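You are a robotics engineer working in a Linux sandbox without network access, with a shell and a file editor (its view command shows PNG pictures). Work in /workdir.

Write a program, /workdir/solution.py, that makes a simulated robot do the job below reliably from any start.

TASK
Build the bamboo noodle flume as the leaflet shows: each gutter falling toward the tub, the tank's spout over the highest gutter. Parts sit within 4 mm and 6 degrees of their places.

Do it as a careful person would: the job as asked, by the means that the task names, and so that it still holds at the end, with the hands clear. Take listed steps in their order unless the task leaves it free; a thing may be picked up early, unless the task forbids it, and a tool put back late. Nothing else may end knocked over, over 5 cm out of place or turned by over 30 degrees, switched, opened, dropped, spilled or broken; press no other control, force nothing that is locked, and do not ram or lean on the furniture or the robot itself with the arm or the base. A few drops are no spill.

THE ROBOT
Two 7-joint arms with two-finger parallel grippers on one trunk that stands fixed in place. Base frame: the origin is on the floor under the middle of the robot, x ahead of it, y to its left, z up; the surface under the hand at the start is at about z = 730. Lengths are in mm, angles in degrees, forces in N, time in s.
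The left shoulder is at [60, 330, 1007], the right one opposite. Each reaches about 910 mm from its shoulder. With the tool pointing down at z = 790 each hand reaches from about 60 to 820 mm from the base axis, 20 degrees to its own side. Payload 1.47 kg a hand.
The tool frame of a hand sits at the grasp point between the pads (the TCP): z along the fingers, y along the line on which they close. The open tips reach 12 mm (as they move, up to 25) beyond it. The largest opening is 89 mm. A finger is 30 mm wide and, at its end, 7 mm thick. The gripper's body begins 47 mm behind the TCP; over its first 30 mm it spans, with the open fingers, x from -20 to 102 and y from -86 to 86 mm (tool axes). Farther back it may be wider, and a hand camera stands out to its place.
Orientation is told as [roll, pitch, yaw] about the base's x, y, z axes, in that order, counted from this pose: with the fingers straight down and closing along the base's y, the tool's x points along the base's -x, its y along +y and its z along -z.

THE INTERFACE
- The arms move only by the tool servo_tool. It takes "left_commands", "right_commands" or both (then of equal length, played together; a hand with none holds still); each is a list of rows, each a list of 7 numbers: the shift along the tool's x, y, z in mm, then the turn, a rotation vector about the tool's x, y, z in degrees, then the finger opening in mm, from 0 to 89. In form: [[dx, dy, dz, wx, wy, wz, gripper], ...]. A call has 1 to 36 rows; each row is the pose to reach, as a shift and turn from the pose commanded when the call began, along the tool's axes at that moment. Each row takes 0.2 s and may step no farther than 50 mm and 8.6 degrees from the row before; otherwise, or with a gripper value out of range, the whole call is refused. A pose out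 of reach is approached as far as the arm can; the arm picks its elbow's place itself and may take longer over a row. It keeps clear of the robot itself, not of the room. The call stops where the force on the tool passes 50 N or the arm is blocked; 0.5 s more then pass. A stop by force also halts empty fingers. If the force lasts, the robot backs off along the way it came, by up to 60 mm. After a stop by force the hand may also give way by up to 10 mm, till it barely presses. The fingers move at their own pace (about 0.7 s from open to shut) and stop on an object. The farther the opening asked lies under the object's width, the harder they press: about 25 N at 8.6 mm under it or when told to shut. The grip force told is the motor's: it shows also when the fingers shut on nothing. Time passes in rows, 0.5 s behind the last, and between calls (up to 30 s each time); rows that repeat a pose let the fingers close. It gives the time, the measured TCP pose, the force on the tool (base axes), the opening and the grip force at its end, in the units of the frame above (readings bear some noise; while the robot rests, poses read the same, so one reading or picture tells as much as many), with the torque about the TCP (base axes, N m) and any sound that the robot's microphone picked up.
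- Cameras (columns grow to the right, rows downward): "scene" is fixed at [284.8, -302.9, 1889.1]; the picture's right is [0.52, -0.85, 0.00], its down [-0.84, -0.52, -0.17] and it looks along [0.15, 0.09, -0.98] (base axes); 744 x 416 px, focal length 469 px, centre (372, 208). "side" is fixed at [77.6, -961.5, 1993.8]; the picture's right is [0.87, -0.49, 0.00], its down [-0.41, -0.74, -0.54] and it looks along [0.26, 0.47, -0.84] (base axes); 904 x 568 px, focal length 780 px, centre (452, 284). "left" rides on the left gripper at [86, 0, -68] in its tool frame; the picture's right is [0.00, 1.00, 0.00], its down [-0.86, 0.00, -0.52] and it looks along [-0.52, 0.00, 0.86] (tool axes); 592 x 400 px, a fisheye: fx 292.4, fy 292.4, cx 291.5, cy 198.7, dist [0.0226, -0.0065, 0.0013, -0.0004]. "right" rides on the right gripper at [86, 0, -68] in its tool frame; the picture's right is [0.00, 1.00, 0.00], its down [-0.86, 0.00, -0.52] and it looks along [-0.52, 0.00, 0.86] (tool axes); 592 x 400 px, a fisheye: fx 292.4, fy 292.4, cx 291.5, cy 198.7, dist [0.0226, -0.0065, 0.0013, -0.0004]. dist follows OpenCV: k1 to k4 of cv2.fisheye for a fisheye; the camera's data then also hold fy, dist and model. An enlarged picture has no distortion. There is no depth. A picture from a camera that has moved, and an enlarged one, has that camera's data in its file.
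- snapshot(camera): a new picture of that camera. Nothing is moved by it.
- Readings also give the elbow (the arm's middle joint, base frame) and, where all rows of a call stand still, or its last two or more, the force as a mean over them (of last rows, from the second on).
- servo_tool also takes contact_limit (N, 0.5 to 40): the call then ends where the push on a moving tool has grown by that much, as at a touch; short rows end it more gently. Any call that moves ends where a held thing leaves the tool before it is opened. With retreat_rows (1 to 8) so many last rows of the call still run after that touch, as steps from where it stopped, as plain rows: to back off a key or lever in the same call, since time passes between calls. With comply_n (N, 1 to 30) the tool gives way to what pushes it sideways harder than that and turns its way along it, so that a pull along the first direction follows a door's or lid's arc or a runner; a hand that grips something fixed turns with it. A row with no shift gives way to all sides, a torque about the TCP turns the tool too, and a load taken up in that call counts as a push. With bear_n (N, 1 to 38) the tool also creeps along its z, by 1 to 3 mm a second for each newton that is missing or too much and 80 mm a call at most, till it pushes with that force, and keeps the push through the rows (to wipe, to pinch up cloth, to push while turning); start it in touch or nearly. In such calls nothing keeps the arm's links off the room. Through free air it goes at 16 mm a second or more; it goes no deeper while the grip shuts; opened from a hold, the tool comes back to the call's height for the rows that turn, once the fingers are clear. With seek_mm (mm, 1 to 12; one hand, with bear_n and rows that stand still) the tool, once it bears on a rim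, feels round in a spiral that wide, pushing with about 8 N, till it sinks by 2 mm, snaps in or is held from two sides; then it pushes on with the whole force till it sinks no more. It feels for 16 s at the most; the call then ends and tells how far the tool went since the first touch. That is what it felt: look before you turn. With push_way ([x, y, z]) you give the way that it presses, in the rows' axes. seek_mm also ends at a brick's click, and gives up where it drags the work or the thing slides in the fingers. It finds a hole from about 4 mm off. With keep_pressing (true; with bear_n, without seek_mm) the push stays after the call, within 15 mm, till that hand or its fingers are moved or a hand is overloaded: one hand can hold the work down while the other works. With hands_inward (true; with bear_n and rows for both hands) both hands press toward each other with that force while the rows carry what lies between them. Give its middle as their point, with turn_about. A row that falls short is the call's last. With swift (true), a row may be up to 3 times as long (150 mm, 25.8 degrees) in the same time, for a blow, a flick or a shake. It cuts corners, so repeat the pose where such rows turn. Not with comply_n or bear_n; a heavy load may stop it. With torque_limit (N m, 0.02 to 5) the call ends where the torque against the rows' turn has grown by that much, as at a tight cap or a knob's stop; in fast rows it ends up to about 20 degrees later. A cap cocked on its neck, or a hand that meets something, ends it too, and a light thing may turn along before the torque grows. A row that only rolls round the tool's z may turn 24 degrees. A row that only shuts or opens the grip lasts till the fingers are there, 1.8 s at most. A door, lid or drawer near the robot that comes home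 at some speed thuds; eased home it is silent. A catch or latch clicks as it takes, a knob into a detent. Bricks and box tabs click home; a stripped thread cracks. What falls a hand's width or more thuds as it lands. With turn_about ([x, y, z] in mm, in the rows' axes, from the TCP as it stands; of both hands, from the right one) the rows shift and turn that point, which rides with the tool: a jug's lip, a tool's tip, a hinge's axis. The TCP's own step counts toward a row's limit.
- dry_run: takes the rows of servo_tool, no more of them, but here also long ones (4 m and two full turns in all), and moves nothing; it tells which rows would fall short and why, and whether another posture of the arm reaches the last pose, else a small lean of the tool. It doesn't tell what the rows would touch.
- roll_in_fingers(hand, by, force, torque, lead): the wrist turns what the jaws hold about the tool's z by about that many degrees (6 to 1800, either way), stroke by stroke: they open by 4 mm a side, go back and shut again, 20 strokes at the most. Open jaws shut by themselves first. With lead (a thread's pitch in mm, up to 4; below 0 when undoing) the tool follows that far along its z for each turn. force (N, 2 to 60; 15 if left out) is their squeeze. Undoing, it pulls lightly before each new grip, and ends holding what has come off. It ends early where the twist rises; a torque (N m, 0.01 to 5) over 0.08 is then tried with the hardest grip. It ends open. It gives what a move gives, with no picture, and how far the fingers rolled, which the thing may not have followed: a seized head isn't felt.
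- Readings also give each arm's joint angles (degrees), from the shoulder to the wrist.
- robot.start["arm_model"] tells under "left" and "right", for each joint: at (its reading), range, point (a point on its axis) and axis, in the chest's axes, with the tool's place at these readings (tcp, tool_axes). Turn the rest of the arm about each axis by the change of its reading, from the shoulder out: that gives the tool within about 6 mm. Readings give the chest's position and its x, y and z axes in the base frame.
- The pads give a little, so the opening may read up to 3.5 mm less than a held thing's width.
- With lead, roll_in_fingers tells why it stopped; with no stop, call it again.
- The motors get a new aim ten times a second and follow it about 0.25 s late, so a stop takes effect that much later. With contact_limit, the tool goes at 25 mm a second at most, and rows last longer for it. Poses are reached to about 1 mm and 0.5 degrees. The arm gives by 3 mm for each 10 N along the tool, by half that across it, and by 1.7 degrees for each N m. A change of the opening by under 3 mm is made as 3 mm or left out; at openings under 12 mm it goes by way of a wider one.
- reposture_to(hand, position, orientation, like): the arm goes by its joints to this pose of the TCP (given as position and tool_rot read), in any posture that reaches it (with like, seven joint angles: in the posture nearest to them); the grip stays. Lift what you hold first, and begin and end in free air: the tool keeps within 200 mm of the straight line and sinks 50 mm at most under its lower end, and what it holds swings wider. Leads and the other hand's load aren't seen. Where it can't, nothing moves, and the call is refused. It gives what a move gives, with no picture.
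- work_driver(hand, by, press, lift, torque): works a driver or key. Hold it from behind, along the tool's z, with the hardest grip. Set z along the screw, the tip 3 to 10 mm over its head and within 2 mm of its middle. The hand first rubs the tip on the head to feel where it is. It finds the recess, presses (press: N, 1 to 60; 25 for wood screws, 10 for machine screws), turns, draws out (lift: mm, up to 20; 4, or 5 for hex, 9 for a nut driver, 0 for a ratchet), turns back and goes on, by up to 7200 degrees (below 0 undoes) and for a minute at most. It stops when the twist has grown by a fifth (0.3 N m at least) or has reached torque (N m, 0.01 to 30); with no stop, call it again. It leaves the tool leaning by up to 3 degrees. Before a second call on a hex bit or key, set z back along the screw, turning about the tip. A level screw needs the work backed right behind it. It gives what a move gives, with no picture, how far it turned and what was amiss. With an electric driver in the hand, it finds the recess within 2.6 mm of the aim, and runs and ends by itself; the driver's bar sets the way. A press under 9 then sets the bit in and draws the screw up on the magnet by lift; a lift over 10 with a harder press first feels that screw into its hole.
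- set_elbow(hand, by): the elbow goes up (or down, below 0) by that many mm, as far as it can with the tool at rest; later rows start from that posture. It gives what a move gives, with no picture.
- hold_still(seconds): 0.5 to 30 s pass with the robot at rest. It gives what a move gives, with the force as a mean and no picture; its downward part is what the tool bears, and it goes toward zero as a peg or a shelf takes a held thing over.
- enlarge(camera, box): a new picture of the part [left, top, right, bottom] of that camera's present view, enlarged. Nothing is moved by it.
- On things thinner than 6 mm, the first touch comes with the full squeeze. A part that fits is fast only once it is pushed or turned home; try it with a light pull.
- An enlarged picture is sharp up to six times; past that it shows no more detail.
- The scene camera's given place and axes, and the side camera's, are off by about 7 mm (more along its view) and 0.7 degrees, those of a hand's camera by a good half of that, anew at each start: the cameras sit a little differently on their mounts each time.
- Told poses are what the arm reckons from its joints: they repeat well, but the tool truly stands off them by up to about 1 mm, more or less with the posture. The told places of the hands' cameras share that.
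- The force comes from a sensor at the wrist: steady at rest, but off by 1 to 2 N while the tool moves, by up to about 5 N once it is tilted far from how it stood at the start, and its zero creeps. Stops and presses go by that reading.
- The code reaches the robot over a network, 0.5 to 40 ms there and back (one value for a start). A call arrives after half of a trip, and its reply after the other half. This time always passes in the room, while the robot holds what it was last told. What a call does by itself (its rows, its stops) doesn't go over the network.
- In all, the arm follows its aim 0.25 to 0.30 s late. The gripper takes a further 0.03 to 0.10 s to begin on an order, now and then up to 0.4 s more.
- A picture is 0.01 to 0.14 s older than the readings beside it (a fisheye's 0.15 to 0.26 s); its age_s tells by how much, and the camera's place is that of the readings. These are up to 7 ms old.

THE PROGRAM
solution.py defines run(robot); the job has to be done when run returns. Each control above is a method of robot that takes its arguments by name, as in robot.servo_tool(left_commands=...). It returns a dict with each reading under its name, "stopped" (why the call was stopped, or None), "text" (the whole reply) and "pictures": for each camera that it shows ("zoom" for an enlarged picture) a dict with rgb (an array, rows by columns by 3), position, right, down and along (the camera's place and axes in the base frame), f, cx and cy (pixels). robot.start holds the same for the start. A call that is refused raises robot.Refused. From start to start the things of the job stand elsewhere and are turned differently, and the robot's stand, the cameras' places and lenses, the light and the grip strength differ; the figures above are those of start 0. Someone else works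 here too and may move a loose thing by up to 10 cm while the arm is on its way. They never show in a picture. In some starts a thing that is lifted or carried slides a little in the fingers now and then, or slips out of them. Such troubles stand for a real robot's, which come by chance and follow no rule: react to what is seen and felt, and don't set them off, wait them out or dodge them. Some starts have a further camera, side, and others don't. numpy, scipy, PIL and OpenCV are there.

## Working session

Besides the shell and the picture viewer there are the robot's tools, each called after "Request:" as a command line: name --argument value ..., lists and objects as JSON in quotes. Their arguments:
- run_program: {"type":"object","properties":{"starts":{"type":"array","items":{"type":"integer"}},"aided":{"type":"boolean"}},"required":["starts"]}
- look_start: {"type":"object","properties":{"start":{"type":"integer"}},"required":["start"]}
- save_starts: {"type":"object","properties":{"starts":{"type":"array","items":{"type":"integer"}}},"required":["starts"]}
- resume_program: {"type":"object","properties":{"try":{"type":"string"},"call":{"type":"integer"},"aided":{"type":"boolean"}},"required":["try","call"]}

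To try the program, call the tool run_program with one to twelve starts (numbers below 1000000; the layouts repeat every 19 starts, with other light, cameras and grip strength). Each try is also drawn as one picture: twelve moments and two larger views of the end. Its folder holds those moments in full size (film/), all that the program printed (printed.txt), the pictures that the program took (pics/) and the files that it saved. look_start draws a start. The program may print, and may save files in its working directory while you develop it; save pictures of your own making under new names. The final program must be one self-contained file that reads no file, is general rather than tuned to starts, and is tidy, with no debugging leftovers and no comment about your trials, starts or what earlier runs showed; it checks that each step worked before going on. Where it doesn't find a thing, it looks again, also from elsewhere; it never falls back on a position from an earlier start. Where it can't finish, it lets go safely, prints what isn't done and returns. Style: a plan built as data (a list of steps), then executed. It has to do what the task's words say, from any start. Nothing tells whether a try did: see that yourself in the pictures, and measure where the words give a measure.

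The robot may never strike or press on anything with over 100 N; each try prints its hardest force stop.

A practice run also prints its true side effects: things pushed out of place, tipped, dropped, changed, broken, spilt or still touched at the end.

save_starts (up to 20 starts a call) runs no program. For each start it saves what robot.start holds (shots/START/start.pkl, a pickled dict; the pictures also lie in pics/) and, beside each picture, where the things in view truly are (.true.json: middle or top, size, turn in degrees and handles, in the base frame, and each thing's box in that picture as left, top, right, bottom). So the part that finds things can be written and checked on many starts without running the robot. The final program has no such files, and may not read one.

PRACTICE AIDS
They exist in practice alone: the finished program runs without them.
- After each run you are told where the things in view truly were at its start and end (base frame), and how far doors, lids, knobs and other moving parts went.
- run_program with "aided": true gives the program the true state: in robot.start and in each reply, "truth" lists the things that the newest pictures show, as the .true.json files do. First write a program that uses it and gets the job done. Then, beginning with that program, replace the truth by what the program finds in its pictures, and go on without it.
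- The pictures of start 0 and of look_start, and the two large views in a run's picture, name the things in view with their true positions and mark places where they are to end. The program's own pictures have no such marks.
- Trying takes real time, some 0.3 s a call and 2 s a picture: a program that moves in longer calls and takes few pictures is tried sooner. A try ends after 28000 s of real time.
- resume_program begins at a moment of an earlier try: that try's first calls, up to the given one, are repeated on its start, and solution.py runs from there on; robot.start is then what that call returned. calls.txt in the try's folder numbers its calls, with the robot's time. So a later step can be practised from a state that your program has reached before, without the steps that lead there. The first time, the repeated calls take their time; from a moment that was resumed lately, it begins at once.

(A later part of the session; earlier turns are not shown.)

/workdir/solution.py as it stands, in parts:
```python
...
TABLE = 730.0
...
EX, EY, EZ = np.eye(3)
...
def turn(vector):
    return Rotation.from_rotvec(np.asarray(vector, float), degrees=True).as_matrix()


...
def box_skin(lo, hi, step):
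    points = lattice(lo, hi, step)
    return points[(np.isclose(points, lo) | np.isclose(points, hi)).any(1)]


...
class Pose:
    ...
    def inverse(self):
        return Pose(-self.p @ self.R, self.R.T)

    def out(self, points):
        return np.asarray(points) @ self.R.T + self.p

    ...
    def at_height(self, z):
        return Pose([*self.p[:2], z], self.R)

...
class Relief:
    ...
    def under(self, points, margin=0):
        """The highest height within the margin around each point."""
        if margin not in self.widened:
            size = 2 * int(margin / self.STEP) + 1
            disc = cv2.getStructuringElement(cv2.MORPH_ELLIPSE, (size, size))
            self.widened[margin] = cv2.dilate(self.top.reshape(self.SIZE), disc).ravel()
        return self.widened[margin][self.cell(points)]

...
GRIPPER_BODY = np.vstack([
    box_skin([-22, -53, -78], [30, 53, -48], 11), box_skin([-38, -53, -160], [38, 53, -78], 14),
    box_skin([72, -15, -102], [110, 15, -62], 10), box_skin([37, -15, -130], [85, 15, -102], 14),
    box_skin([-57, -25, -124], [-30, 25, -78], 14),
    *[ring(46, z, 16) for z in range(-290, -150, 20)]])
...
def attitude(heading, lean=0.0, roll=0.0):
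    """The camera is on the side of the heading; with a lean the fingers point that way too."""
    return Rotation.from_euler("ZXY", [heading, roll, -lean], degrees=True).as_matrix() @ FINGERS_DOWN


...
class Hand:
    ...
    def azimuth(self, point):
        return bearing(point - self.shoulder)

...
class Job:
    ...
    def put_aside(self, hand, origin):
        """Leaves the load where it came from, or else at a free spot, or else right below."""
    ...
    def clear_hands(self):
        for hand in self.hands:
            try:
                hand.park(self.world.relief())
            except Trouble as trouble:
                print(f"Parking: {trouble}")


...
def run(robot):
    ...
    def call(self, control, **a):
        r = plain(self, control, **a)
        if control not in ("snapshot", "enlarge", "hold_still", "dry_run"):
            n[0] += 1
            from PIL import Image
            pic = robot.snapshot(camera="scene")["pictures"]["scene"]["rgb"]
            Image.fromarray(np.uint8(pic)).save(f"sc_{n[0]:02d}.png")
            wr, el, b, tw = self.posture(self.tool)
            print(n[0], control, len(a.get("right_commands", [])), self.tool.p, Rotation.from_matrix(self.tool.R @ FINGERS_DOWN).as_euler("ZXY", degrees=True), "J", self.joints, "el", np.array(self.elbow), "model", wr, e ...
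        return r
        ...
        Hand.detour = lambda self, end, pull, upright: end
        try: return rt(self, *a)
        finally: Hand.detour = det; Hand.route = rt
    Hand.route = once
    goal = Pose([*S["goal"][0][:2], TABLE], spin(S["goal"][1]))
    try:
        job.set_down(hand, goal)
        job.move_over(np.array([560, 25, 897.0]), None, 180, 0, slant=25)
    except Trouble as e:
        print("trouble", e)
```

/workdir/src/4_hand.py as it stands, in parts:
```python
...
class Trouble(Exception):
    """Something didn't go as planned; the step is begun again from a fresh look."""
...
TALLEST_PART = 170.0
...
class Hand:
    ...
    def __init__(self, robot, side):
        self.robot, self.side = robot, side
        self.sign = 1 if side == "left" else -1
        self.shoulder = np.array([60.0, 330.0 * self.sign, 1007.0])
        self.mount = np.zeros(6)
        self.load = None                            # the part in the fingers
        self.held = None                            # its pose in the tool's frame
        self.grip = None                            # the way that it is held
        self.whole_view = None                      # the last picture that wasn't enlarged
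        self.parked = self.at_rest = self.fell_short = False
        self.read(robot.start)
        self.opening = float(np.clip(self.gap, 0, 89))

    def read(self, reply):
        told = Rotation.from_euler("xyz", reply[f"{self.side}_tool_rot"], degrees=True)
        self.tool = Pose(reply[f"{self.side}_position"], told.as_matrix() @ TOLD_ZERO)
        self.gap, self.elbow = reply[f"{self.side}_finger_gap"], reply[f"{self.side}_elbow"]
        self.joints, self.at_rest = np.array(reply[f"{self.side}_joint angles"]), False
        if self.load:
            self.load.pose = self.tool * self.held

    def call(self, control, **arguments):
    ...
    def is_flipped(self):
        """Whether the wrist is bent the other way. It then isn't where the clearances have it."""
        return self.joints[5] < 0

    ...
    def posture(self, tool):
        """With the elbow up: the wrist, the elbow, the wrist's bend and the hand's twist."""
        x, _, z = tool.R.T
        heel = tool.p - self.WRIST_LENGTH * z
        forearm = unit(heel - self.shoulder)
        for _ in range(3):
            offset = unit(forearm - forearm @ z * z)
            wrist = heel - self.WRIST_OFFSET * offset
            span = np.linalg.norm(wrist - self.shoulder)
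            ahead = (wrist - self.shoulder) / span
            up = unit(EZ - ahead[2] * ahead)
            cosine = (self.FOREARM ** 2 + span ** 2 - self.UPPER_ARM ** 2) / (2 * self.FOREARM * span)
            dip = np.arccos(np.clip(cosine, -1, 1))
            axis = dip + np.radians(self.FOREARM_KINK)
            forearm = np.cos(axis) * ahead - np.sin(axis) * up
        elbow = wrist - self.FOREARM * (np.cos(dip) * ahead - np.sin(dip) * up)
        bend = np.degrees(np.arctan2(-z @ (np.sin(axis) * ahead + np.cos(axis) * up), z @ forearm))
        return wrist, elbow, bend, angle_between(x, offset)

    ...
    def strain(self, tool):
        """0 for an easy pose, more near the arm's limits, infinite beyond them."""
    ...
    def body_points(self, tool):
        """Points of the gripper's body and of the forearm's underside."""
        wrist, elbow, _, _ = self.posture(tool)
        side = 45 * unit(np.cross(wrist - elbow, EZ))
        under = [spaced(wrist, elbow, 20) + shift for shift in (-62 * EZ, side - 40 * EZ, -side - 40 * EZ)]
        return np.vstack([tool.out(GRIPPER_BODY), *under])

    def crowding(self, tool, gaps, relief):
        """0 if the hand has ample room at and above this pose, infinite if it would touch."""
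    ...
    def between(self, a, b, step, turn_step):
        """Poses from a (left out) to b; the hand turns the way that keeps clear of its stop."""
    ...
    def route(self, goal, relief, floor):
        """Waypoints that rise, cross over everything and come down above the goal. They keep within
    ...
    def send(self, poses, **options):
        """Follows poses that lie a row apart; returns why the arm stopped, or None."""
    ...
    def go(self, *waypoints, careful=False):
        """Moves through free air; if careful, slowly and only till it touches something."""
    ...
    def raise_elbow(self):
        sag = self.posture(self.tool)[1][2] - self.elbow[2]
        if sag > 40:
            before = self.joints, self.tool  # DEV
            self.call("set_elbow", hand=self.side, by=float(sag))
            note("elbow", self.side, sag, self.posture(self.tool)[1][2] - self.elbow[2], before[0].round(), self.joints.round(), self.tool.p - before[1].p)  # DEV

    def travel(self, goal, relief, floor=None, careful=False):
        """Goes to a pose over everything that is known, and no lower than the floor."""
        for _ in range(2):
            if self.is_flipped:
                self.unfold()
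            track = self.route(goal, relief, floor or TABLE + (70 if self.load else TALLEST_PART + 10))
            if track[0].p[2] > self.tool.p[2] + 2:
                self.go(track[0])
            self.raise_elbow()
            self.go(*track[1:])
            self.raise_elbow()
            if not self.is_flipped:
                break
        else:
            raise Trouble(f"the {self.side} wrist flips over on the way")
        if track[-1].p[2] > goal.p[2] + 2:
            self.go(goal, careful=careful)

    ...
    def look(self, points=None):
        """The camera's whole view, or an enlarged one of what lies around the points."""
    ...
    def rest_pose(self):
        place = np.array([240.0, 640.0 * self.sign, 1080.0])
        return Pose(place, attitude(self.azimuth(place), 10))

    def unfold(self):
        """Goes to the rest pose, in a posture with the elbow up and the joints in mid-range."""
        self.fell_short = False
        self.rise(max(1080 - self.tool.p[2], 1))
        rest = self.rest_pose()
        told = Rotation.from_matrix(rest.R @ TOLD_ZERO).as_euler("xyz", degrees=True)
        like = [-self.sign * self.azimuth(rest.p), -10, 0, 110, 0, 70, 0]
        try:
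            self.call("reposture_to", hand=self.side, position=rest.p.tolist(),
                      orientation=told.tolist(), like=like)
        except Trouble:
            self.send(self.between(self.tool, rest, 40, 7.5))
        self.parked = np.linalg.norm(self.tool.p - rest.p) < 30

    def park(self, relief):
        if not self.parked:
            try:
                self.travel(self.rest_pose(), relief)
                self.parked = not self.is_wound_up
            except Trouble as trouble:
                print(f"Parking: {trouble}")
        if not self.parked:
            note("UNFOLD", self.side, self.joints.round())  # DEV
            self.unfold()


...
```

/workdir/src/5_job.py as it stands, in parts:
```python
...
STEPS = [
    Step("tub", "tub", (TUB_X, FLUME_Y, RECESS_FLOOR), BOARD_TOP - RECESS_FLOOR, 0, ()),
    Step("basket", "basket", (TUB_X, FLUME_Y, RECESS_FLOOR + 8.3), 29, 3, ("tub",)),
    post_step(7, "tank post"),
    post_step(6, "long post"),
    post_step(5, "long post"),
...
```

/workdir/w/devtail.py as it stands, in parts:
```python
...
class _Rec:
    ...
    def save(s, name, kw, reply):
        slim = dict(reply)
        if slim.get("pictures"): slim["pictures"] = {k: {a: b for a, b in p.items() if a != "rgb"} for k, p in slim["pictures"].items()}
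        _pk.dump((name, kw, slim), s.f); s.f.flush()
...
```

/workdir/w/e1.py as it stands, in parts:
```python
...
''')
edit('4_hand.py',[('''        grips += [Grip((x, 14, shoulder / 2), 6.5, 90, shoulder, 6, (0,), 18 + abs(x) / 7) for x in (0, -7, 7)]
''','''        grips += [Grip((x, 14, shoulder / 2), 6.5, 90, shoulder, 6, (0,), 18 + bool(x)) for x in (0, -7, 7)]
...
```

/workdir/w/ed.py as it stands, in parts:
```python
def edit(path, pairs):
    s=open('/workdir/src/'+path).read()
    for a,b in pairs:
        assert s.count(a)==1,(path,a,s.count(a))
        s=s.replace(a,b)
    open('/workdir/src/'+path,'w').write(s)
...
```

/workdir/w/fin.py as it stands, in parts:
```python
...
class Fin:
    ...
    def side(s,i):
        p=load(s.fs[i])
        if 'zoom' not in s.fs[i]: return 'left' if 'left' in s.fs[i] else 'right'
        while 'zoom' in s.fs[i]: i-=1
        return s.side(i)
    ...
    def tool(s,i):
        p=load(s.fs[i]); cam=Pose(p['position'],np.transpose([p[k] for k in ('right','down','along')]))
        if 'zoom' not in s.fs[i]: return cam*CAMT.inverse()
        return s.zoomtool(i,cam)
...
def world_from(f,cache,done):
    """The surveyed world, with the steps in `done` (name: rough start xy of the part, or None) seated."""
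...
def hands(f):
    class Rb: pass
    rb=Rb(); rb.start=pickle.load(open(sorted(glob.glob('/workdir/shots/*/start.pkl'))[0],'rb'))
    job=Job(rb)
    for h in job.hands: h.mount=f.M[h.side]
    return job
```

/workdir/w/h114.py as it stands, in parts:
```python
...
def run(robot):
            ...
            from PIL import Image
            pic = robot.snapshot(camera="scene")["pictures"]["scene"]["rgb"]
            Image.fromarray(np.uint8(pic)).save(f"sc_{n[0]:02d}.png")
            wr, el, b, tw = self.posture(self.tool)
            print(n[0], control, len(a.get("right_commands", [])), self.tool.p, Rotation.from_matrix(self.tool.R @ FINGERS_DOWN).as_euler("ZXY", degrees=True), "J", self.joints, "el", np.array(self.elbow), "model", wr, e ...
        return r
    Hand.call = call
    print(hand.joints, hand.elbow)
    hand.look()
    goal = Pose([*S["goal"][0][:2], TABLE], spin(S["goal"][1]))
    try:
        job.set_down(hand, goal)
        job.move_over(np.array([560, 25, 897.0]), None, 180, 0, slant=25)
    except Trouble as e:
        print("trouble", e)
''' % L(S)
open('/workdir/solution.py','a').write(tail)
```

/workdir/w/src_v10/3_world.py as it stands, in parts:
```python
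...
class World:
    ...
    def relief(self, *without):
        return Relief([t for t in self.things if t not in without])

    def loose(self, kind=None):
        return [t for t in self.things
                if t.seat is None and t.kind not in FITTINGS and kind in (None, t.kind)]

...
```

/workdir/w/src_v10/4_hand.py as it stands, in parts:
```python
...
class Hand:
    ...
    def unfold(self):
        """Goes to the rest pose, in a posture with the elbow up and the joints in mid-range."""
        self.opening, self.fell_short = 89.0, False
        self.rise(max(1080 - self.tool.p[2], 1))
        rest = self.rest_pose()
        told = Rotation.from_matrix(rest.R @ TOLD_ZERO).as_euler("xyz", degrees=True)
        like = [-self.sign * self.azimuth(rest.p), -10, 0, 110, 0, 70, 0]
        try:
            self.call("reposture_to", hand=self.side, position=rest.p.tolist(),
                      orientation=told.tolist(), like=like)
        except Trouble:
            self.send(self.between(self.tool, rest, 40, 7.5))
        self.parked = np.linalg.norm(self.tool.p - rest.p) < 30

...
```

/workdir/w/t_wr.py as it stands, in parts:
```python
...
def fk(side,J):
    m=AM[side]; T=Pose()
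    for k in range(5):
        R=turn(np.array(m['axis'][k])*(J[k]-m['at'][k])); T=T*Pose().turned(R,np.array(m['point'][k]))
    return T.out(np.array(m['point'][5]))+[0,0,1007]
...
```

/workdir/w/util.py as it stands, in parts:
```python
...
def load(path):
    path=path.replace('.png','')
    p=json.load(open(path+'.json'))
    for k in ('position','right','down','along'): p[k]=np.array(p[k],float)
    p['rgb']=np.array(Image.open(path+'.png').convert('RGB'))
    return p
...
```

```bash
cd /workdir/w && python3 - <<'E'
from ed import edit
edit('4_hand.py',[('''        try:
            self.call("reposture_to", hand=self.side, position=rest.p.tolist(),
                      orientation=told.tolist(), like=like)
        except Trouble:
            self.send(self.between(self.tool, rest, 40, 7.5))
''','''        for _ in range(3):
            try:
                self.call("reposture_to", hand=self.side, position=rest.p.tolist(),
                          orientation=told.tolist(), like=like)
                break
            except Trouble:                         # it may work from nearer by
                self.send(self.between(self.tool, rest, 40, 7.5))
''')])
E
python3 h114.py && python3 - <<'E'
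s=open('/workdir/solution.py').read()
s=s.replace('''    hand.look()
    goal = Pose([*S''','''    hand.look()
    det = Hand.detour; rt = Hand.route
    def once(self, *a):
        Hand.detour = lambda self, end, pull, upright: end
        try: return rt(self, *a)
        finally: Hand.detour = det; Hand.route = rt
    Hand.route = once
    goal = Pose([*S''')
open('/workdir/solution.py','w').write(s)
E
```

```text
2095 lines
```

Request:
resume_program --try "036_start114" --call 664 --aided false

```text
start 114: the program ran to its end; ended at 975 s after 31 calls; force stops 0; side effects: flume tank is still touched; picture: runs/040_start114/film.png
truly, at the start (base frame, mm): flume board middle [537.0, -250.0, 740.0], turned -90.0 degrees; tank post middle [411.0, -68.0, 817.0], turned -90.0 degrees; long post middle [410.0, -348.0, 801.0], turned -90.0 degrees; long post middle [410.0, -180.0, 801.0], turned -90.0 degrees; medium post middle [416.0, -567.0, 778.0], turned 160.0 degrees; medium post middle [675.0, -156.0, 778.0], turned -139.0 degrees; short post middle [411.0, -124.0, 769.0], turned -90.0 degrees; short post middle [410.0, -292.0, 769.0], turned -90.0 degrees; bamboo gutter middle [327.0, -41.0, 752.0], turned -85.0 degrees; bamboo gutter middle [306.0, -246.0, 752.0], turned -94.0 degrees; bamboo gutter middle [321.0, -500.0, 752.0], turned 89.0 degrees; bamboo tank middle [612.0, 177.0, 770.0], turned 35.0 degrees; tank lid middle [433.0, 150.0, 743.0], turned -123.0 degrees; noodle tub middle [717.0, -570.0, 749.0], turned -180.0 degrees; straining basket middle [572.0, -668.0, 752.0], turned 74.0 degrees; dipping cup middle [322.0, 128.0, 758.0], turned -92.0 degrees
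truly, at the end (base frame, mm): flume board middle [537.0, -250.0, 740.0], turned -90.0 degrees; tank post middle [559.0, 24.0, 817.0], turned -57.0 degrees; long post middle [560.0, -129.0, 801.0], turned -70.0 degrees; long post middle [560.0, -49.0, 801.0], turned -91.0 degrees; medium post middle [560.0, -269.0, 785.0], turned -159.0 degrees; medium post middle [559.0, -189.0, 785.0], turned -88.0 degrees; short post middle [560.0, -329.0, 769.0], turned 167.0 degrees; short post middle [560.0, -409.0, 769.0], turned 169.0 degrees; bamboo gutter middle [560.0, -369.0, 812.0], turned -90.0 degrees; bamboo gutter middle [561.0, -88.0, 876.0], turned -90.0 degrees; bamboo gutter middle [559.0, -229.0, 844.0], turned -90.0 degrees; bamboo tank middle [331.0, 1.0, 843.0], turned 175.0 degrees; tank lid middle [433.0, 150.0, 743.0], turned -123.0 degrees; noodle tub middle [561.0, -489.0, 762.0], turned 170.0 degrees; straining basket middle [560.0, -490.0, 772.0], turned 93.0 degrees; dipping cup middle [322.0, 128.0, 758.0], turned -92.0 degrees
[-73. -70. 115. 109.  21.  19. 157.] [22.0, -45.0, 1084.8]
1 servo_tool 6 [544.  79. 959.] [-103.   52.   -1.] J [-66. -58. 101. 108.  16.  31. 149.] el [   5.  -76. 1153.] model [ 350.   53. 1127.] [ 154. -206. 1261.] 28 164 None []
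2 set_elbow 0 [546.  79. 959.] [-103.   52.   -1.] J [-74. -40. 114. 107. -22.  32. 174.] el [  51. -120. 1218.] model [ 351.   53. 1127.] [ 155. -205. 1260.] 28 164 None []
3 servo_tool 20 [468.  39. 903.] [-13.  31. -24.] J [-98.  -8. 138. 140. -15.  -4.  78.] el [ 106. -255. 1291.] model [ 299.  -91. 1049.] [ 120. -270. 1292.] -5 61 None []
4 servo_tool 20 [393.  -2. 877.] [ 78.   9. -48.] J [-135.  -24.  148.  133.  -90.  -57.   48.] el [ 192. -236. 1257.] model [ 318. -157. 1069.] [  99. -304. 1301.] 1 110 None []
5 servo_tool 9 [358. -20. 870.] [119.  -0. -60.] J [-144.  -43.  154.  112. -106.  -84.   23.] el [ 264. -210. 1187.] model [ 407. -203. 1045.] [ 164. -292. 1283.] 50 142 None []
6 set_elbow 0 [358. -20. 870.] [119.  -0. -60.] J [-146.  -43.  157.  112. -107.  -82.   24.] el [ 266. -218. 1190.] model [ 406. -203. 1045.] [ 164. -292. 1283.] 50 142 None []
7 servo_tool 8 [ 357.  -20. 1081.] [119.  -0. -60.] J [-141.  -22.  152.   99. -115.  -93.   55.] el [ 194. -254. 1262.] model [ 394. -226. 1233.] [  66. -328. 1305.] 85 115 None []
8 servo_tool 20 [ 294. -364. 1080.] [ 20.   0. -32.] J [-175.   43.  161.  133. -176.  -61.  147.] el [-103. -360. 1254.] model [ 105. -388. 1255.] [-100. -123. 1149.] 84 34 None []
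9 servo_tool 14 [ 293. -366. 1081.] [ 19.   1. -32.] J [-175.   43.  161.  133. -175.  -61.  147.] el [-102. -361. 1255.] model [ 106. -388. 1257.] [-100. -125. 1151.] 84 35 None []
10 servo_tool 14 [ 294. -368. 1081.] [ 19.   1. -32.] J [-176.   43.  161.  133. -175.  -61.  147.] el [-101. -360. 1256.] model [ 106. -389. 1257.] [-102. -126. 1152.] 84 35 None []
11 servo_tool 20 [ 338. -123.  876.] [ 89.   0. -51.] J [ -69.   41.   73.  139. -154.  -29.   67.] el [ 180. -502. 1219.] model [ 279. -284. 1070.] [  21. -338. 1302.] 21 131 None []
12 servo_tool 6 [357. -19. 871.] [119.  -0. -60.] J [ -22.   54.   50.  105. -154.  -52.   59.] el [ 313. -391. 1152.] model [ 406. -203. 1046.] [ 163. -292. 1284.] 50 141 None []
13 set_elbow 0 [357. -19. 871.] [119.  -0. -60.] J [  -3.   42.   21.  108. -130.  -62.   38.] el [ 295. -323. 1190.] model [ 405. -203. 1047.] [ 162. -292. 1284.] 50 142 None []
trouble the right wrist flips over on the way
```

```bash
cd /workdir && cut -c1-160 runs/040_start114/printed.txt | sed -n 7,20p
```

```text
6 set_elbow 0 [358. -20. 870.] [119.  -0. -60.] J [-146.  -43.  157.  112. -107.  -82.   24.] el [ 266. -218. 1190.] model [ 406. -203. 1045.] [ 164. -292. 1283
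7 servo_tool 8 [ 357.  -20. 1081.] [119.  -0. -60.] J [-141.  -22.  152.   99. -115.  -93.   55.] el [ 194. -254. 1262.] model [ 394. -226. 1233.] [  66. -328. 
8 servo_tool 20 [ 294. -364. 1080.] [ 20.   0. -32.] J [-175.   43.  161.  133. -176.  -61.  147.] el [-103. -360. 1254.] model [ 105. -388. 1255.] [-100. -123.
9 servo_tool 14 [ 293. -366. 1081.] [ 19.   1. -32.] J [-175.   43.  161.  133. -175.  -61.  147.] el [-102. -361. 1255.] model [ 106. -388. 1257.] [-100. -125.
10 servo_tool 14 [ 294. -368. 1081.] [ 19.   1. -32.] J [-176.   43.  161.  133. -175.  -61.  147.] el [-101. -360. 1256.] model [ 106. -389. 1257.] [-102. -126
11 servo_tool 20 [ 338. -123.  876.] [ 89.   0. -51.] J [ -69.   41.   73.  139. -154.  -29.   67.] el [ 180. -502. 1219.] model [ 279. -284. 1070.] [  21. -338
12 servo_tool 6 [357. -19. 871.] [119.  -0. -60.] J [ -22.   54.   50.  105. -154.  -52.   59.] el [ 313. -391. 1152.] model [ 406. -203. 1046.] [ 163. -292. 12
13 set_elbow 0 [357. -19. 871.] [119.  -0. -60.] J [  -3.   42.   21.  108. -130.  -62.   38.] el [ 295. -323. 1190.] model [ 405. -203. 1047.] [ 162. -292. 128
trouble the right wrist flips over on the way
```

```bash
cd /workdir && python3 - <<'E'
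s=open('/workdir/solution.py').read()
s=s.replace('''        r = plain(self, control, **a)
''','''        try: r = plain(self, control, **a)
        except Trouble as e:
            print("REFUSED", e)
            for like in (None,):
                for z in (1080, 1200):
                    for tgt in (self.tool.at_height(z), Pose([*self.tool.p[:2], z], attitude(self.azimuth(self.tool.p), 10))):
                        mv = self.tool.inverse() * tgt
                        print(robot.dry_run(right_commands=[[*map(float, mv.p), *map(float, Rotation.from_matrix(mv.R).as_rotvec(degrees=True)), 0]])["text"][:300])
            raise SystemExit
''').replace("except Trouble as e:\n        print(\"trouble\", e)","except SystemExit:\n        pass")
s=s.replace('''            pic = robot.snapshot(camera="scene")["pictures"]["scene"]["rgb"]
            Image.fromarray(np.uint8(pic)).save(f"sc_{n[0]:02d}.png")
''','')
open('/workdir/solution.py','w').write(s)
E
```

```text
(no output)
```

Request:
resume_program --try "036_start114" --call 664 --aided false

```text
start 114: the program ran to its end; ended at 960 s after 14 calls; force stops 0; side effects: flume tank is still touched; picture: runs/041_start114/film.png
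truly, at the start (base frame, mm): flume board middle [537.0, -250.0, 740.0], turned -90.0 degrees; tank post middle [411.0, -68.0, 817.0], turned -90.0 degrees; long post middle [410.0, -348.0, 801.0], turned -90.0 degrees; long post middle [410.0, -180.0, 801.0], turned -90.0 degrees; medium post middle [416.0, -567.0, 778.0], turned 160.0 degrees; medium post middle [675.0, -156.0, 778.0], turned -139.0 degrees; short post middle [411.0, -124.0, 769.0], turned -90.0 degrees; short post middle [410.0, -292.0, 769.0], turned -90.0 degrees; bamboo gutter middle [327.0, -41.0, 752.0], turned -85.0 degrees; bamboo gutter middle [306.0, -246.0, 752.0], turned -94.0 degrees; bamboo gutter middle [321.0, -500.0, 752.0], turned 89.0 degrees; bamboo tank middle [612.0, 177.0, 770.0], turned 35.0 degrees; tank lid middle [433.0, 150.0, 743.0], turned -123.0 degrees; noodle tub middle [717.0, -570.0, 749.0], turned -180.0 degrees; straining basket middle [572.0, -668.0, 752.0], turned 74.0 degrees; dipping cup middle [322.0, 128.0, 758.0], turned -92.0 degrees
truly, at the end (base frame, mm): flume board middle [537.0, -250.0, 740.0], turned -90.0 degrees; tank post middle [559.0, 24.0, 817.0], turned -57.0 degrees; long post middle [560.0, -129.0, 801.0], turned -70.0 degrees; long post middle [560.0, -49.0, 801.0], turned -91.0 degrees; medium post middle [560.0, -269.0, 785.0], turned -159.0 degrees; medium post middle [559.0, -189.0, 785.0], turned -88.0 degrees; short post middle [560.0, -329.0, 769.0], turned 167.0 degrees; short post middle [560.0, -409.0, 769.0], turned 169.0 degrees; bamboo gutter middle [560.0, -369.0, 812.0], turned -90.0 degrees; bamboo gutter middle [561.0, -88.0, 876.0], turned -90.0 degrees; bamboo gutter middle [559.0, -229.0, 844.0], turned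 -90.0 degrees; bamboo tank middle [332.0, 1.0, 1053.0], turned 175.0 degrees; tank lid middle [433.0, 150.0, 743.0], turned -123.0 degrees; noodle tub middle [561.0, -489.0, 762.0], turned 170.0 degrees; straining basket middle [560.0, -490.0, 772.0], turned 93.0 degrees; dipping cup middle [322.0, 128.0, 758.0], turned -92.0 degrees
[-73. -70. 115. 109.  21.  19. 157.] [22.0, -45.0, 1084.8]
1 servo_tool 6 [544.  80. 959.] [-103.   52.   -1.] J [-66. -58. 101. 108.  16.  31. 149.] el [   5.  -76. 1153.] model [ 350.   54. 1127.] [ 154. -205. 1260.] 28 164 None []
2 set_elbow 0 [546.  79. 959.] [-104.   52.   -0.] J [-74. -40. 114. 107. -22.  32. 174.] el [  50. -119. 1217.] model [ 351.   53. 1127.] [ 155. -206. 1260.] 28 164 None []
3 servo_tool 20 [468.  39. 903.] [-13.  31. -25.] J [-97.  -8. 137. 140. -15.  -5.  78.] el [ 105. -254. 1291.] model [ 300.  -92. 1048.] [ 120. -270. 1292.] -5 62 None []
4 servo_tool 20 [393.  -1. 878.] [ 78.  10. -48.] J [-133.  -24.  146.  133.  -89.  -58.   49.] el [ 190. -232. 1256.] model [ 318. -157. 1070.] [  98. -304. 1301.] 1 109 None []
5 servo_tool 9 [358. -20. 870.] [119.  -0. -60.] J [-143.  -43.  153.  112. -106.  -84.   23.] el [ 262. -208. 1188.] model [ 406. -203. 1046.] [ 163. -292. 1284.] 50 142 None []
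6 set_elbow 0 [358. -20. 870.] [119.  -0. -60.] J [-145.  -43.  156.  112. -107.  -82.   24.] el [ 264. -215. 1190.] model [ 405. -203. 1046.] [ 162. -292. 1284.] 49 142 None []
7 servo_tool 7 [ 357.  -20. 1081.] [119.  -0. -60.] J [-140.  -22.  151.   99. -115.  -93.   55.] el [ 192. -252. 1262.] model [ 392. -226. 1233.] [  65. -329. 1305.] 84 115 None []
REFUSED the robot refused reposture_to: it found no way there; nothing moved
every row is in reach
every row is in reach
right hand would fall short: row 1 (row 1: joint 3, 6 at its end (1 is at the shoulder); short by 26.0 mm and 0.0 degrees; another posture of the arm reaches the last pose)
right hand would fall short: row 1 (row 1: joint 3, 5, 6 at its end (1 is at the shoulder); short by 11.0 mm and 7.0 degrees; another posture of the arm reaches the last pose)
```

```bash
cd /workdir/w && python3 - <<'E'
from ed import edit
edit('4_hand.py',[('''        for _ in range(3):
            try:
                self.call("reposture_to", hand=self.side, position=rest.p.tolist(),
                          orientation=told.tolist(), like=like)
                break
            except Trouble:                         # it may work from nearer by
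                self.send(self.between(self.tool, rest, 40, 7.5))
''','''        try:
            self.call("reposture_to", hand=self.side, position=rest.p.tolist(),
                      orientation=told.tolist(), like=like)
        except Trouble:
            self.send(self.between(self.tool, rest, 40, 7.5))
'''),
('''        for _ in range(2):
            if self.is_flipped:
                self.unfold()
            track = self.route(goal, relief, floor or TABLE + (70 if self.load else TALLEST_PART + 10))
            if track[0].p[2] > self.tool.p[2] + 2:
                self.go(track[0])
            self.raise_elbow()
            self.go(*track[1:])
            self.raise_elbow()
            if not self.is_flipped:
                break
        else:
            raise Trouble(f"the {self.side} wrist flips over on the way")
''','''        track = self.route(goal, relief, floor or TABLE + (70 if self.load else TALLEST_PART + 10))
        if track[0].p[2] > self.tool.p[2] + 2:
            self.go(track[0])
        self.raise_elbow()
        self.go(*track[1:])
        self.raise_elbow()
        if self.is_flipped:                         # the way back flips it back
            self.go(*track[::-1])
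            raise Trouble(f"the {self.side} wrist flipped over on the way")
'''),
('''        if not self.parked:
            try:
                self.travel(self.rest_pose(), relief)''','''        if not self.parked and not self.is_flipped:
            try:
                self.travel(self.rest_pose(), relief)'''),
('        self.fell_short = False\n        self.rise','        self.opening, self.fell_short = 89.0, False\n        self.rise'),
])
E
python3 h114.py && python3 - <<'E'
s=open('/workdir/solution.py').read()
s=s.replace('''    hand.look()
    goal = Pose([*S''','''    hand.look()
    det = Hand.detour; rt = Hand.route
    def once(self, *a):
        Hand.detour = lambda self, end, pull, upright: end
        try: return rt(self, *a)
        finally: Hand.detour = det; Hand.route = rt
    Hand.route = once
    goal = Pose([*S''').replace('''        print("trouble", e)''','''        print("trouble", e)
        job.put_aside(hand, Pose([0,0,0], turn(90*EX)))
        job.clear_hands()''')
s=s.replace('''            pic = robot.snapshot(camera="scene")["pictures"]["scene"]["rgb"]
            Image.fromarray(np.uint8(pic)).save(f"sc_{n[0]:02d}.png")
''','')
open('/workdir/solution.py','w').write(s)
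E
```

```text
2089 lines
```

Request:
resume_program --try "036_start114" --call 664 --aided false

```text
start 114: the program ran to its end; ended at 997 s after 24 calls; force stops 0; side effects: none; picture: runs/042_start114/film.png
truly, at the start (base frame, mm): flume board middle [537.0, -250.0, 740.0], turned -90.0 degrees; tank post middle [411.0, -68.0, 817.0], turned -90.0 degrees; long post middle [410.0, -348.0, 801.0], turned -90.0 degrees; long post middle [410.0, -180.0, 801.0], turned -90.0 degrees; medium post middle [416.0, -567.0, 778.0], turned 160.0 degrees; medium post middle [675.0, -156.0, 778.0], turned -139.0 degrees; short post middle [411.0, -124.0, 769.0], turned -90.0 degrees; short post middle [410.0, -292.0, 769.0], turned -90.0 degrees; bamboo gutter middle [327.0, -41.0, 752.0], turned -85.0 degrees; bamboo gutter middle [306.0, -246.0, 752.0], turned -94.0 degrees; bamboo gutter middle [321.0, -500.0, 752.0], turned 89.0 degrees; bamboo tank middle [612.0, 177.0, 770.0], turned 35.0 degrees; tank lid middle [433.0, 150.0, 743.0], turned -123.0 degrees; noodle tub middle [717.0, -570.0, 749.0], turned -180.0 degrees; straining basket middle [572.0, -668.0, 752.0], turned 74.0 degrees; dipping cup middle [322.0, 128.0, 758.0], turned -92.0 degrees
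truly, at the end (base frame, mm): flume board middle [537.0, -250.0, 740.0], turned -90.0 degrees; tank post middle [559.0, 24.0, 817.0], turned -57.0 degrees; long post middle [560.0, -129.0, 801.0], turned -70.0 degrees; long post middle [560.0, -49.0, 801.0], turned -91.0 degrees; medium post middle [560.0, -269.0, 785.0], turned -160.0 degrees; medium post middle [559.0, -189.0, 785.0], turned -88.0 degrees; short post middle [560.0, -329.0, 769.0], turned 167.0 degrees; short post middle [560.0, -409.0, 769.0], turned 169.0 degrees; bamboo gutter middle [560.0, -369.0, 812.0], turned -90.0 degrees; bamboo gutter middle [561.0, -88.0, 876.0], turned -90.0 degrees; bamboo gutter middle [560.0, -228.0, 844.0], turned -90.0 degrees; bamboo tank middle [674.0, -327.0, 780.0], turned -144.0 degrees; tank lid middle [433.0, 150.0, 743.0], turned -123.0 degrees; noodle tub middle [561.0, -489.0, 762.0], turned 170.0 degrees; straining basket middle [560.0, -490.0, 772.0], turned 93.0 degrees; dipping cup middle [322.0, 128.0, 758.0], turned -92.0 degrees
]
Putting the tank aside: the right arm can't reach its goal
11 servo_tool 1 [468.  39. 931.] [-15.  32. -26.] J [-74. -59.  84. 119. -86. -54. 176.] el [  43.  -78. 1165.] model [ 294.  -91. 1071.] [ 106. -283. 1297.] -2 67 None []
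12 set_elbow 0 [467.  40. 931.] [-14.  32. -26.] J [-73. -48.  89. 119. -94. -44. 176.] el [  49. -109. 1206.] model [ 294.  -91. 1071.] [ 106. -283. 1297.] -2 67 None []
13 servo_tool 20 [ 636. -303.  953.] [ 66.   7. -52.] J [-175.  -60.  132.   65.  -90.  -95.   72.] el [ 333. -347. 1125.] model [ 513. -447. 1129.] [ 200. -366. 1267.] 48 107 None []
14 servo_tool 7 [ 636. -304.  952.] [ 65.   7. -52.] J [-175.  -59.  132.   66.  -89.  -95.   71.] el [ 332. -346. 1126.] model [ 512. -447. 1128.] [ 200. -366. 1267.] 47 108 None []
Putting the tank aside: the right arm can't reach its goal
15 set_elbow 0 [ 636. -304.  952.] [ 65.   7. -52.] J [-175.  -59.  132.   66.  -89.  -95.   71.] el [ 332. -346. 1126.] model [ 512. -447. 1128.] [ 200. -366. 1267.] 47 108 None []
16 servo_tool 20 [ 634. -302.  958.] [ 65.   3. -23.] J [-173.  -64.  121.   36. -106.  -96.   94.] el [ 339. -342. 1109.] model [ 530. -372. 1184.] [ 192. -342. 1274.] 57 82 None []
Putting the tank aside: the right arm can't reach its goal
17 servo_tool 20 [ 634. -302.  879.] [ 65.   3. -23.] J [-167.  -63.  126.   56. -110.  -84.   82.] el [ 338. -311. 1111.] model [ 532. -366. 1108.] [ 216. -342. 1260.] 45 88 None []
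18 servo_tool 18 [ 634. -302.  829.] [ 65.   3. -23.] J [-167.  -66.  128.   60. -108.  -80.   78.] el [ 343. -306. 1097.] model [ 534. -362. 1060.] [ 237. -342. 1246.] 39 92 stopped in row 15 (right hand): the force on the tool changed by as much as was asked; the commanded pose now lies on the row's line, as far along as the tool got []
19 servo_tool 2 [ 634. -302.  829.] [ 65.   3. -23.] J [-167.  -66.  128.   60. -109.  -80.   78.] el [ 343. -306. 1097.] model [ 535. -362. 1060.] [ 237. -342. 1246.] 39 92 None []
20 servo_tool 7 [ 627. -323.  877.] [ 65.   3. -23.] J [-168.  -63.  125.   59. -109.  -85.   78.] el [ 338. -315. 1114.] model [ 527. -384. 1107.] [ 213. -348. 1261.] 46 90 None []
21 servo_tool 7 [ 625. -322.  973.] [ 65.   3. -23.] J [-175.  -61.  126.   38. -112.  -96.   92.] el [ 334. -350. 1121.] model [ 522. -390. 1200.] [ 182. -346. 1278.] 60 83 None []
22 reposture_to 0 [ 240. -640. 1080.] [-60.   0. -10.] J [-60. -32.   0. 130.   0.  72.  -0.] el [   5. -235. 1284.] model [ 181. -537. 1310.] [   5. -235. 1284.] 72 0 None []
```

```bash
cd /workdir && cut -c1-150 runs/042_start114/printed.txt
```

```text
[-73. -70. 115. 109.  21.  19. 157.] [22.0, -45.0, 1084.8]
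1 servo_tool 6 [545.  80. 958.] [-103.   52.   -1.] J [-67. -58. 101. 108.  16.  31. 149.] el [   6.  -76. 1152.] model [ 350.   54. 1127.] [ 154. -20
2 set_elbow 0 [545.  80. 959.] [-103.   52.   -1.] J [-74. -40. 114. 107. -21.  32. 174.] el [  50. -119. 1216.] model [ 351.   54. 1127.] [ 155. -205
3 servo_tool 20 [469.  38. 904.] [-13.  31. -25.] J [-98.  -8. 138. 140. -15.  -5.  77.] el [ 106. -256. 1292.] model [ 300.  -93. 1049.] [ 120. -271.
4 servo_tool 20 [393.  -1. 877.] [ 78.  10. -49.] J [-134.  -24.  147.  133.  -89.  -57.   48.] el [ 191. -233. 1256.] model [ 318. -156. 1069.] [  99
5 servo_tool 9 [358. -20. 871.] [119.   0. -59.] J [-143.  -43.  153.  112. -106.  -84.   24.] el [ 261. -208. 1189.] model [ 406. -202. 1048.] [ 162.
6 set_elbow 0 [357. -20. 871.] [119.   0. -59.] J [-146.  -42.  156.  112. -108.  -82.   25.] el [ 264. -217. 1192.] model [ 405. -202. 1048.] [ 161. 
7 servo_tool 20 [432.  19. 880.] [ 31.  21. -36.] J [-122.  -13.  146.  137.  -78.  -27.   89.] el [ 141. -255. 1283.] model [ 273. -101. 1044.] [ 107
8 servo_tool 20 [469.  41. 926.] [-14.  32. -24.] J [-76. -49.  90. 118. -92. -48. 175.] el [  56. -101. 1198.] model [ 293.  -82. 1070.] [ 109. -278.
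trouble the right arm can't reach its goal
9 set_elbow 0 [469.  41. 926.] [-14.  32. -24.] J [-76. -48.  90. 118. -92. -47. 175.] el [  57. -104. 1201.] model [ 292.  -82. 1070.] [ 109. -278. 1
10 servo_tool 20 [467.  40. 926.] [-14.  32. -26.] J [-75. -63.  83. 119. -83. -58. 176.] el [  43.  -68. 1147.] model [ 295.  -92. 1066.] [ 109. -280
Putting the tank aside: the right arm can't reach its goal
11 servo_tool 1 [468.  39. 931.] [-15.  32. -26.] J [-74. -59.  84. 119. -86. -54. 176.] el [  43.  -78. 1165.] model [ 294.  -91. 1071.] [ 106. -283.
12 set_elbow 0 [467.  40. 931.] [-14.  32. -26.] J [-73. -48.  89. 119. -94. -44. 176.] el [  49. -109. 1206.] model [ 294.  -91. 1071.] [ 106. -283. 
13 servo_tool 20 [ 636. -303.  953.] [ 66.   7. -52.] J [-175.  -60.  132.   65.  -90.  -95.   72.] el [ 333. -347. 1125.] model [ 513. -447. 1129.] [
14 servo_tool 7 [ 636. -304.  952.] [ 65.   7. -52.] J [-175.  -59.  132.   66.  -89.  -95.   71.] el [ 332. -346. 1126.] model [ 512. -447. 1128.] [ 
Putting the tank aside: the right arm can't reach its goal
15 set_elbow 0 [ 636. -304.  952.] [ 65.   7. -52.] J [-175.  -59.  132.   66.  -89.  -95.   71.] el [ 332. -346. 1126.] model [ 512. -447. 1128.] [ 2
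16 servo_tool 20 [ 634. -302.  958.] [ 65.   3. -23.] J [-173.  -64.  121.   36. -106.  -96.   94.] el [ 339. -342. 1109.] model [ 530. -372. 1184.] [
Putting the tank aside: the right arm can't reach its goal
17 servo_tool 20 [ 634. -302.  879.] [ 65.   3. -23.] J [-167.  -63.  126.   56. -110.  -84.   82.] el [ 338. -311. 1111.] model [ 532. -366. 1108.] [
18 servo_tool 18 [ 634. -302.  829.] [ 65.   3. -23.] J [-167.  -66.  128.   60. -108.  -80.   78.] el [ 343. -306. 1097.] model [ 534. -362. 1060.] [
19 servo_tool 2 [ 634. -302.  829.] [ 65.   3. -23.] J [-167.  -66.  128.   60. -109.  -80.   78.] el [ 343. -306. 1097.] model [ 535. -362. 1060.] [ 
20 servo_tool 7 [ 627. -323.  877.] [ 65.   3. -23.] J [-168.  -63.  125.   59. -109.  -85.   78.] el [ 338. -315. 1114.] model [ 527. -384. 1107.] [ 
21 servo_tool 7 [ 625. -322.  973.] [ 65.   3. -23.] J [-175.  -61.  126.   38. -112.  -96.   92.] el [ 334. -350. 1121.] model [ 522. -390. 1200.] [ 
22 reposture_to 0 [ 240. -640. 1080.] [-60.   0. -10.] J [-60. -32.   0. 130.   0.  72.  -0.] el [   5. -235. 1284.] model [ 181. -537. 1310.] [   5. 
```

```bash
cd /workdir/w && python3 - <<'E'
from ed import edit
edit('4_hand.py',[
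('''        if self.is_flipped:                         # the way back flips it back
            self.go(*track[::-1])
            raise Trouble(f"the {self.side} wrist flipped over on the way")
''','''        if self.is_flipped and not (self.load and was_flipped):
            raise Trouble(f"the {self.side} wrist flipped over on the way")
'''),
('''        track = self.route(goal, relief, floor or''','''        was_flipped = self.is_flipped
        track = self.route(goal, relief, floor or'''),
('''        """Whether the wrist is bent the other way. It then isn't where the clearances have it."""''',
 '''        """Whether the wrist is bent the other way, which puts it on the hand's far side."""'''),
('''        """With the elbow up: the wrist, the elbow, the wrist's bend and the hand's twist."""
''','''        """With the elbow up: the wrist, the elbow, the wrist's bend and the hand's twist. A flipped
        wrist is set right before the hand is used again, so it counts only under a load."""
'''),
('wrist = heel - self.WRIST_OFFSET * offset','wrist = heel - self.WRIST_OFFSET * (-offset if self.load and self.is_flipped else offset)'),
])
E
cat > t_fl.py <<'E'
from fin import *
exec(open('/workdir/w/t_wr.py').read().split('rb=')[0].split('import collections')[1])
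f=Fin('036_start114'); w=world_from(f,'/workdir/w/c114.pkl',[s.name for s in STEPS[:12]])
h=hands(f).hands[1]; h.load=w.loose('tank')[0]; rel=w.relief(h.load)
for p,a,J in (([358,-20,870],(119,60,0),[-145,-43,155,112,-107,-82,24]),([357,-20,831],(119,60,0),[-147,-48,157,111,-105,-81,20]),([358,-21,798],(120,59,0),[-148,-53,158,109,-104,-80,17]),([636,-303,953],(66,52,7),[-175,-60,132,65,-90,-95,72])):
    h.joints=np.array(J); t=Pose(p,attitude(*a)); print(fk('right',J),h.posture(t),h.crowding(t,(54,),rel),h.strain(t))
E
python3 t_fl.py
```

```text
[ 505.61 -223.88  933.3 ] (array([ 512.51, -215.8 ,  937.65]), array([ 282.51, -273.84, 1196.63]), np.float64(53.65356394203964), 148.0560283003378) 0 2.1065640137560147
[ 503.   -228.68  895.67] (array([ 507.59, -219.7 ,  896.03]), array([ 299.25, -271.04, 1174.06]), np.float64(49.27232038247423), 152.67361803884802) 0.7 2.4549889987996347
[ 502.31 -231.    862.94] (array([ 509.46, -218.98,  866.2 ]), array([ 312.1 , -267.73, 1152.58]), np.float64(47.426506291076706), 154.95219848634224) 0.7 2.6367425551307493
[ 629.65 -526.45 1069.63] (array([ 638.19, -524.51, 1086.1 ]), array([ 310.03, -414.11, 1144.97]), np.float64(67.64126083975056), 98.39277950929771) 0 0.3594988243474047
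```

```bash
cd /workdir/w && python3 - <<'E'
from ed import edit
edit('4_hand.py',[
('''        return np.vstack([tool.out(GRIPPER_BODY), *under])
''','''        if self.load and self.is_flipped:           # the wrist's housing may then point any way
            under.append(wrist + box_skin([-80] * 3, [80] * 3, 20))
        return np.vstack([tool.out(GRIPPER_BODY), *under])
''')])
E
python3 t_fl.py | awk '{print $(NF-1), $NF}'; python3 h114.py && python3 - <<'E'
s=open('/workdir/solution.py').read()
s=s.replace('''    hand.look()
    goal = Pose([*S''','''    hand.look()
    det = Hand.detour; rt = Hand.route
    def once(self, *a):
        Hand.detour = lambda self, end, pull, upright: end
        try: return rt(self, *a)
        finally: Hand.detour = det; Hand.route = rt
    Hand.route = once
    goal = Pose([*S''').replace('''        print("trouble", e)''','''        print("trouble", e)
        job.put_aside(hand, Pose([0,0,0], turn(90*EX)))
        job.clear_hands()''')
s=s.replace('''            pic = robot.snapshot(camera="scene")["pictures"]["scene"]["rgb"]
            Image.fromarray(np.uint8(pic)).save(f"sc_{n[0]:02d}.png")
''','')
open('/workdir/solution.py','w').write(s)
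E
```

```text
inf 2.1065640137560147
inf 2.4549889987996347
inf 2.6367425551307493
0 0.3594988243474047
2092 lines
```

Request:
resume_program --try "036_start114" --call 664 --aided false

```text
start 114: the program ran to its end; ended at 973 s after 12 calls; force stops 0; side effects: none; picture: runs/043_start114/film.png
truly, at the start (base frame, mm): flume board middle [537.0, -250.0, 740.0], turned -90.0 degrees; tank post middle [411.0, -68.0, 817.0], turned -90.0 degrees; long post middle [410.0, -348.0, 801.0], turned -90.0 degrees; long post middle [410.0, -180.0, 801.0], turned -90.0 degrees; medium post middle [416.0, -567.0, 778.0], turned 160.0 degrees; medium post middle [675.0, -156.0, 778.0], turned -139.0 degrees; short post middle [411.0, -124.0, 769.0], turned -90.0 degrees; short post middle [410.0, -292.0, 769.0], turned -90.0 degrees; bamboo gutter middle [327.0, -41.0, 752.0], turned -85.0 degrees; bamboo gutter middle [306.0, -246.0, 752.0], turned -94.0 degrees; bamboo gutter middle [321.0, -500.0, 752.0], turned 89.0 degrees; bamboo tank middle [612.0, 177.0, 770.0], turned 35.0 degrees; tank lid middle [433.0, 150.0, 743.0], turned -123.0 degrees; noodle tub middle [717.0, -570.0, 749.0], turned -180.0 degrees; straining basket middle [572.0, -668.0, 752.0], turned 74.0 degrees; dipping cup middle [322.0, 128.0, 758.0], turned -92.0 degrees
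truly, at the end (base frame, mm): flume board middle [537.0, -250.0, 740.0], turned -90.0 degrees; tank post middle [559.0, 24.0, 817.0], turned -57.0 degrees; long post middle [560.0, -129.0, 801.0], turned -71.0 degrees; long post middle [568.0, -44.0, 802.0], turned -91.0 degrees; medium post middle [569.0, -272.0, 787.0], turned -162.0 degrees; medium post middle [581.0, -246.0, 764.0], turned 75.0 degrees; short post middle [560.0, -329.0, 769.0], turned 167.0 degrees; short post middle [560.0, -409.0, 769.0], turned 169.0 degrees; bamboo gutter middle [560.0, -369.0, 812.0], turned -90.0 degrees; bamboo gutter middle [560.0, -85.0, 772.0], turned -29.0 degrees; bamboo gutter middle [524.0, -202.0, 767.0], turned -131.0 degrees; bamboo tank middle [331.0, 1.0, 770.0], turned 175.0 degrees; tank lid middle [433.0, 150.0, 743.0], turned -123.0 degrees; noodle tub middle [561.0, -489.0, 762.0], turned 170.0 degrees; straining basket middle [560.0, -490.0, 772.0], turned 93.0 degrees; dipping cup middle [322.0, 128.0, 758.0], turned -92.0 degrees
[-73. -70. 115. 109.  21.  19. 157.] [22.0, -45.0, 1084.8]
1 servo_tool 6 [545.  79. 959.] [-103.   52.   -1.] J [-66. -58. 101. 108.  16.  31. 149.] el [   6.  -76. 1152.] model [ 351.   53. 1127.] [ 154. -206. 1260.] 28 164 None []
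2 set_elbow 0 [545.  79. 958.] [-103.   52.   -1.] J [-74. -40. 114. 107. -21.  32. 174.] el [  50. -119. 1217.] model [ 351.   54. 1127.] [ 154. -205. 1260.] 28 164 None []
3 servo_tool 20 [470.  37. 902.] [-13.  31. -25.] J [-100.   -8.  140.  140.  -16.   -5.   78.] el [ 108. -255. 1291.] model [ 360.    9. 1135.] [ 147. -232. 1274.] 16 88 None []
4 servo_tool 20 [392.  -0. 878.] [ 77.  10. -48.] J [-132.  -24.  146.  133.  -89.  -57.   49.] el [ 188. -232. 1257.] model [ 428. -226.  999.] [ 205. -289. 1263.] 7 124 None []
5 servo_tool 9 [357. -20. 870.] [120.  -0. -60.] J [-142.  -44.  152.  112. -105.  -85.   23.] el [ 262. -204. 1186.] model [ 513. -214.  938.] [ 282. -273. 1197.] 54 148 None []
trouble the right wrist flipped over on the way
6 servo_tool 19 [357. -19. 798.] [120.  -0. -60.] J [-144.  -54.  154.  110. -101.  -83.   15.] el [ 288. -192. 1139.] model [ 506. -220.  862.] [ 313. -268. 1151.] 47 156 stopped in row 19 (right hand): the force on the tool changed by as much as was asked; the commanded pose now lies on the row's line, as far along as the tool got []
7 servo_tool 2 [358. -20. 798.] [120.  -0. -60.] J [-144.  -55.  154.  109. -101.  -83.   15.] el [ 289. -192. 1138.] model [ 414. -195.  979.] [ 212. -272. 1256.] 40 151 None []
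8 servo_tool 7 [358. -20. 850.] [119.  -0. -60.] J [-142.  -47.  152.  112. -104.  -85.   20.] el [ 269. -198. 1173.] model [ 408. -201. 1027.] [ 177. -287. 1277.] 47 144 None []
9 servo_tool 8 [ 356.  -20. 1080.] [119.  -0. -60.] J [-135.  -23.  144.  100. -113.  -95.   53.] el [ 191. -242. 1260.] model [ 393. -225. 1232.] [  65. -328. 1305.] 85 115 None []
10 reposture_to 0 [ 240. -640. 1080.] [-60.   0. -10.] J [-60. -32.  -0. 130.   0.  71.  -0.] el [   4. -235. 1284.] model [ 180. -538. 1309.] [   5. -235. 1284.] 71 0 None []
```

```bash
cd /workdir && cut -c1-110 runs/043_start114/printed.txt
```

```text
[-73. -70. 115. 109.  21.  19. 157.] [22.0, -45.0, 1084.8]
1 servo_tool 6 [545.  79. 959.] [-103.   52.   -1.] J [-66. -58. 101. 108.  16.  31. 149.] el [   6.  -76. 115
2 set_elbow 0 [545.  79. 958.] [-103.   52.   -1.] J [-74. -40. 114. 107. -21.  32. 174.] el [  50. -119. 1217
3 servo_tool 20 [470.  37. 902.] [-13.  31. -25.] J [-100.   -8.  140.  140.  -16.   -5.   78.] el [ 108. -255
4 servo_tool 20 [392.  -0. 878.] [ 77.  10. -48.] J [-132.  -24.  146.  133.  -89.  -57.   49.] el [ 188. -232
5 servo_tool 9 [357. -20. 870.] [120.  -0. -60.] J [-142.  -44.  152.  112. -105.  -85.   23.] el [ 262. -204.
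trouble the right wrist flipped over on the way
6 servo_tool 19 [357. -19. 798.] [120.  -0. -60.] J [-144.  -54.  154.  110. -101.  -83.   15.] el [ 288. -192
7 servo_tool 2 [358. -20. 798.] [120.  -0. -60.] J [-144.  -55.  154.  109. -101.  -83.   15.] el [ 289. -192.
8 servo_tool 7 [358. -20. 850.] [119.  -0. -60.] J [-142.  -47.  152.  112. -104.  -85.   20.] el [ 269. -198.
9 servo_tool 8 [ 356.  -20. 1080.] [119.  -0. -60.] J [-135.  -23.  144.  100. -113.  -95.   53.] el [ 191. -2
10 reposture_to 0 [ 240. -640. 1080.] [-60.   0. -10.] J [-60. -32.  -0. 130.   0.  71.  -0.] el [   4. -235. 
```

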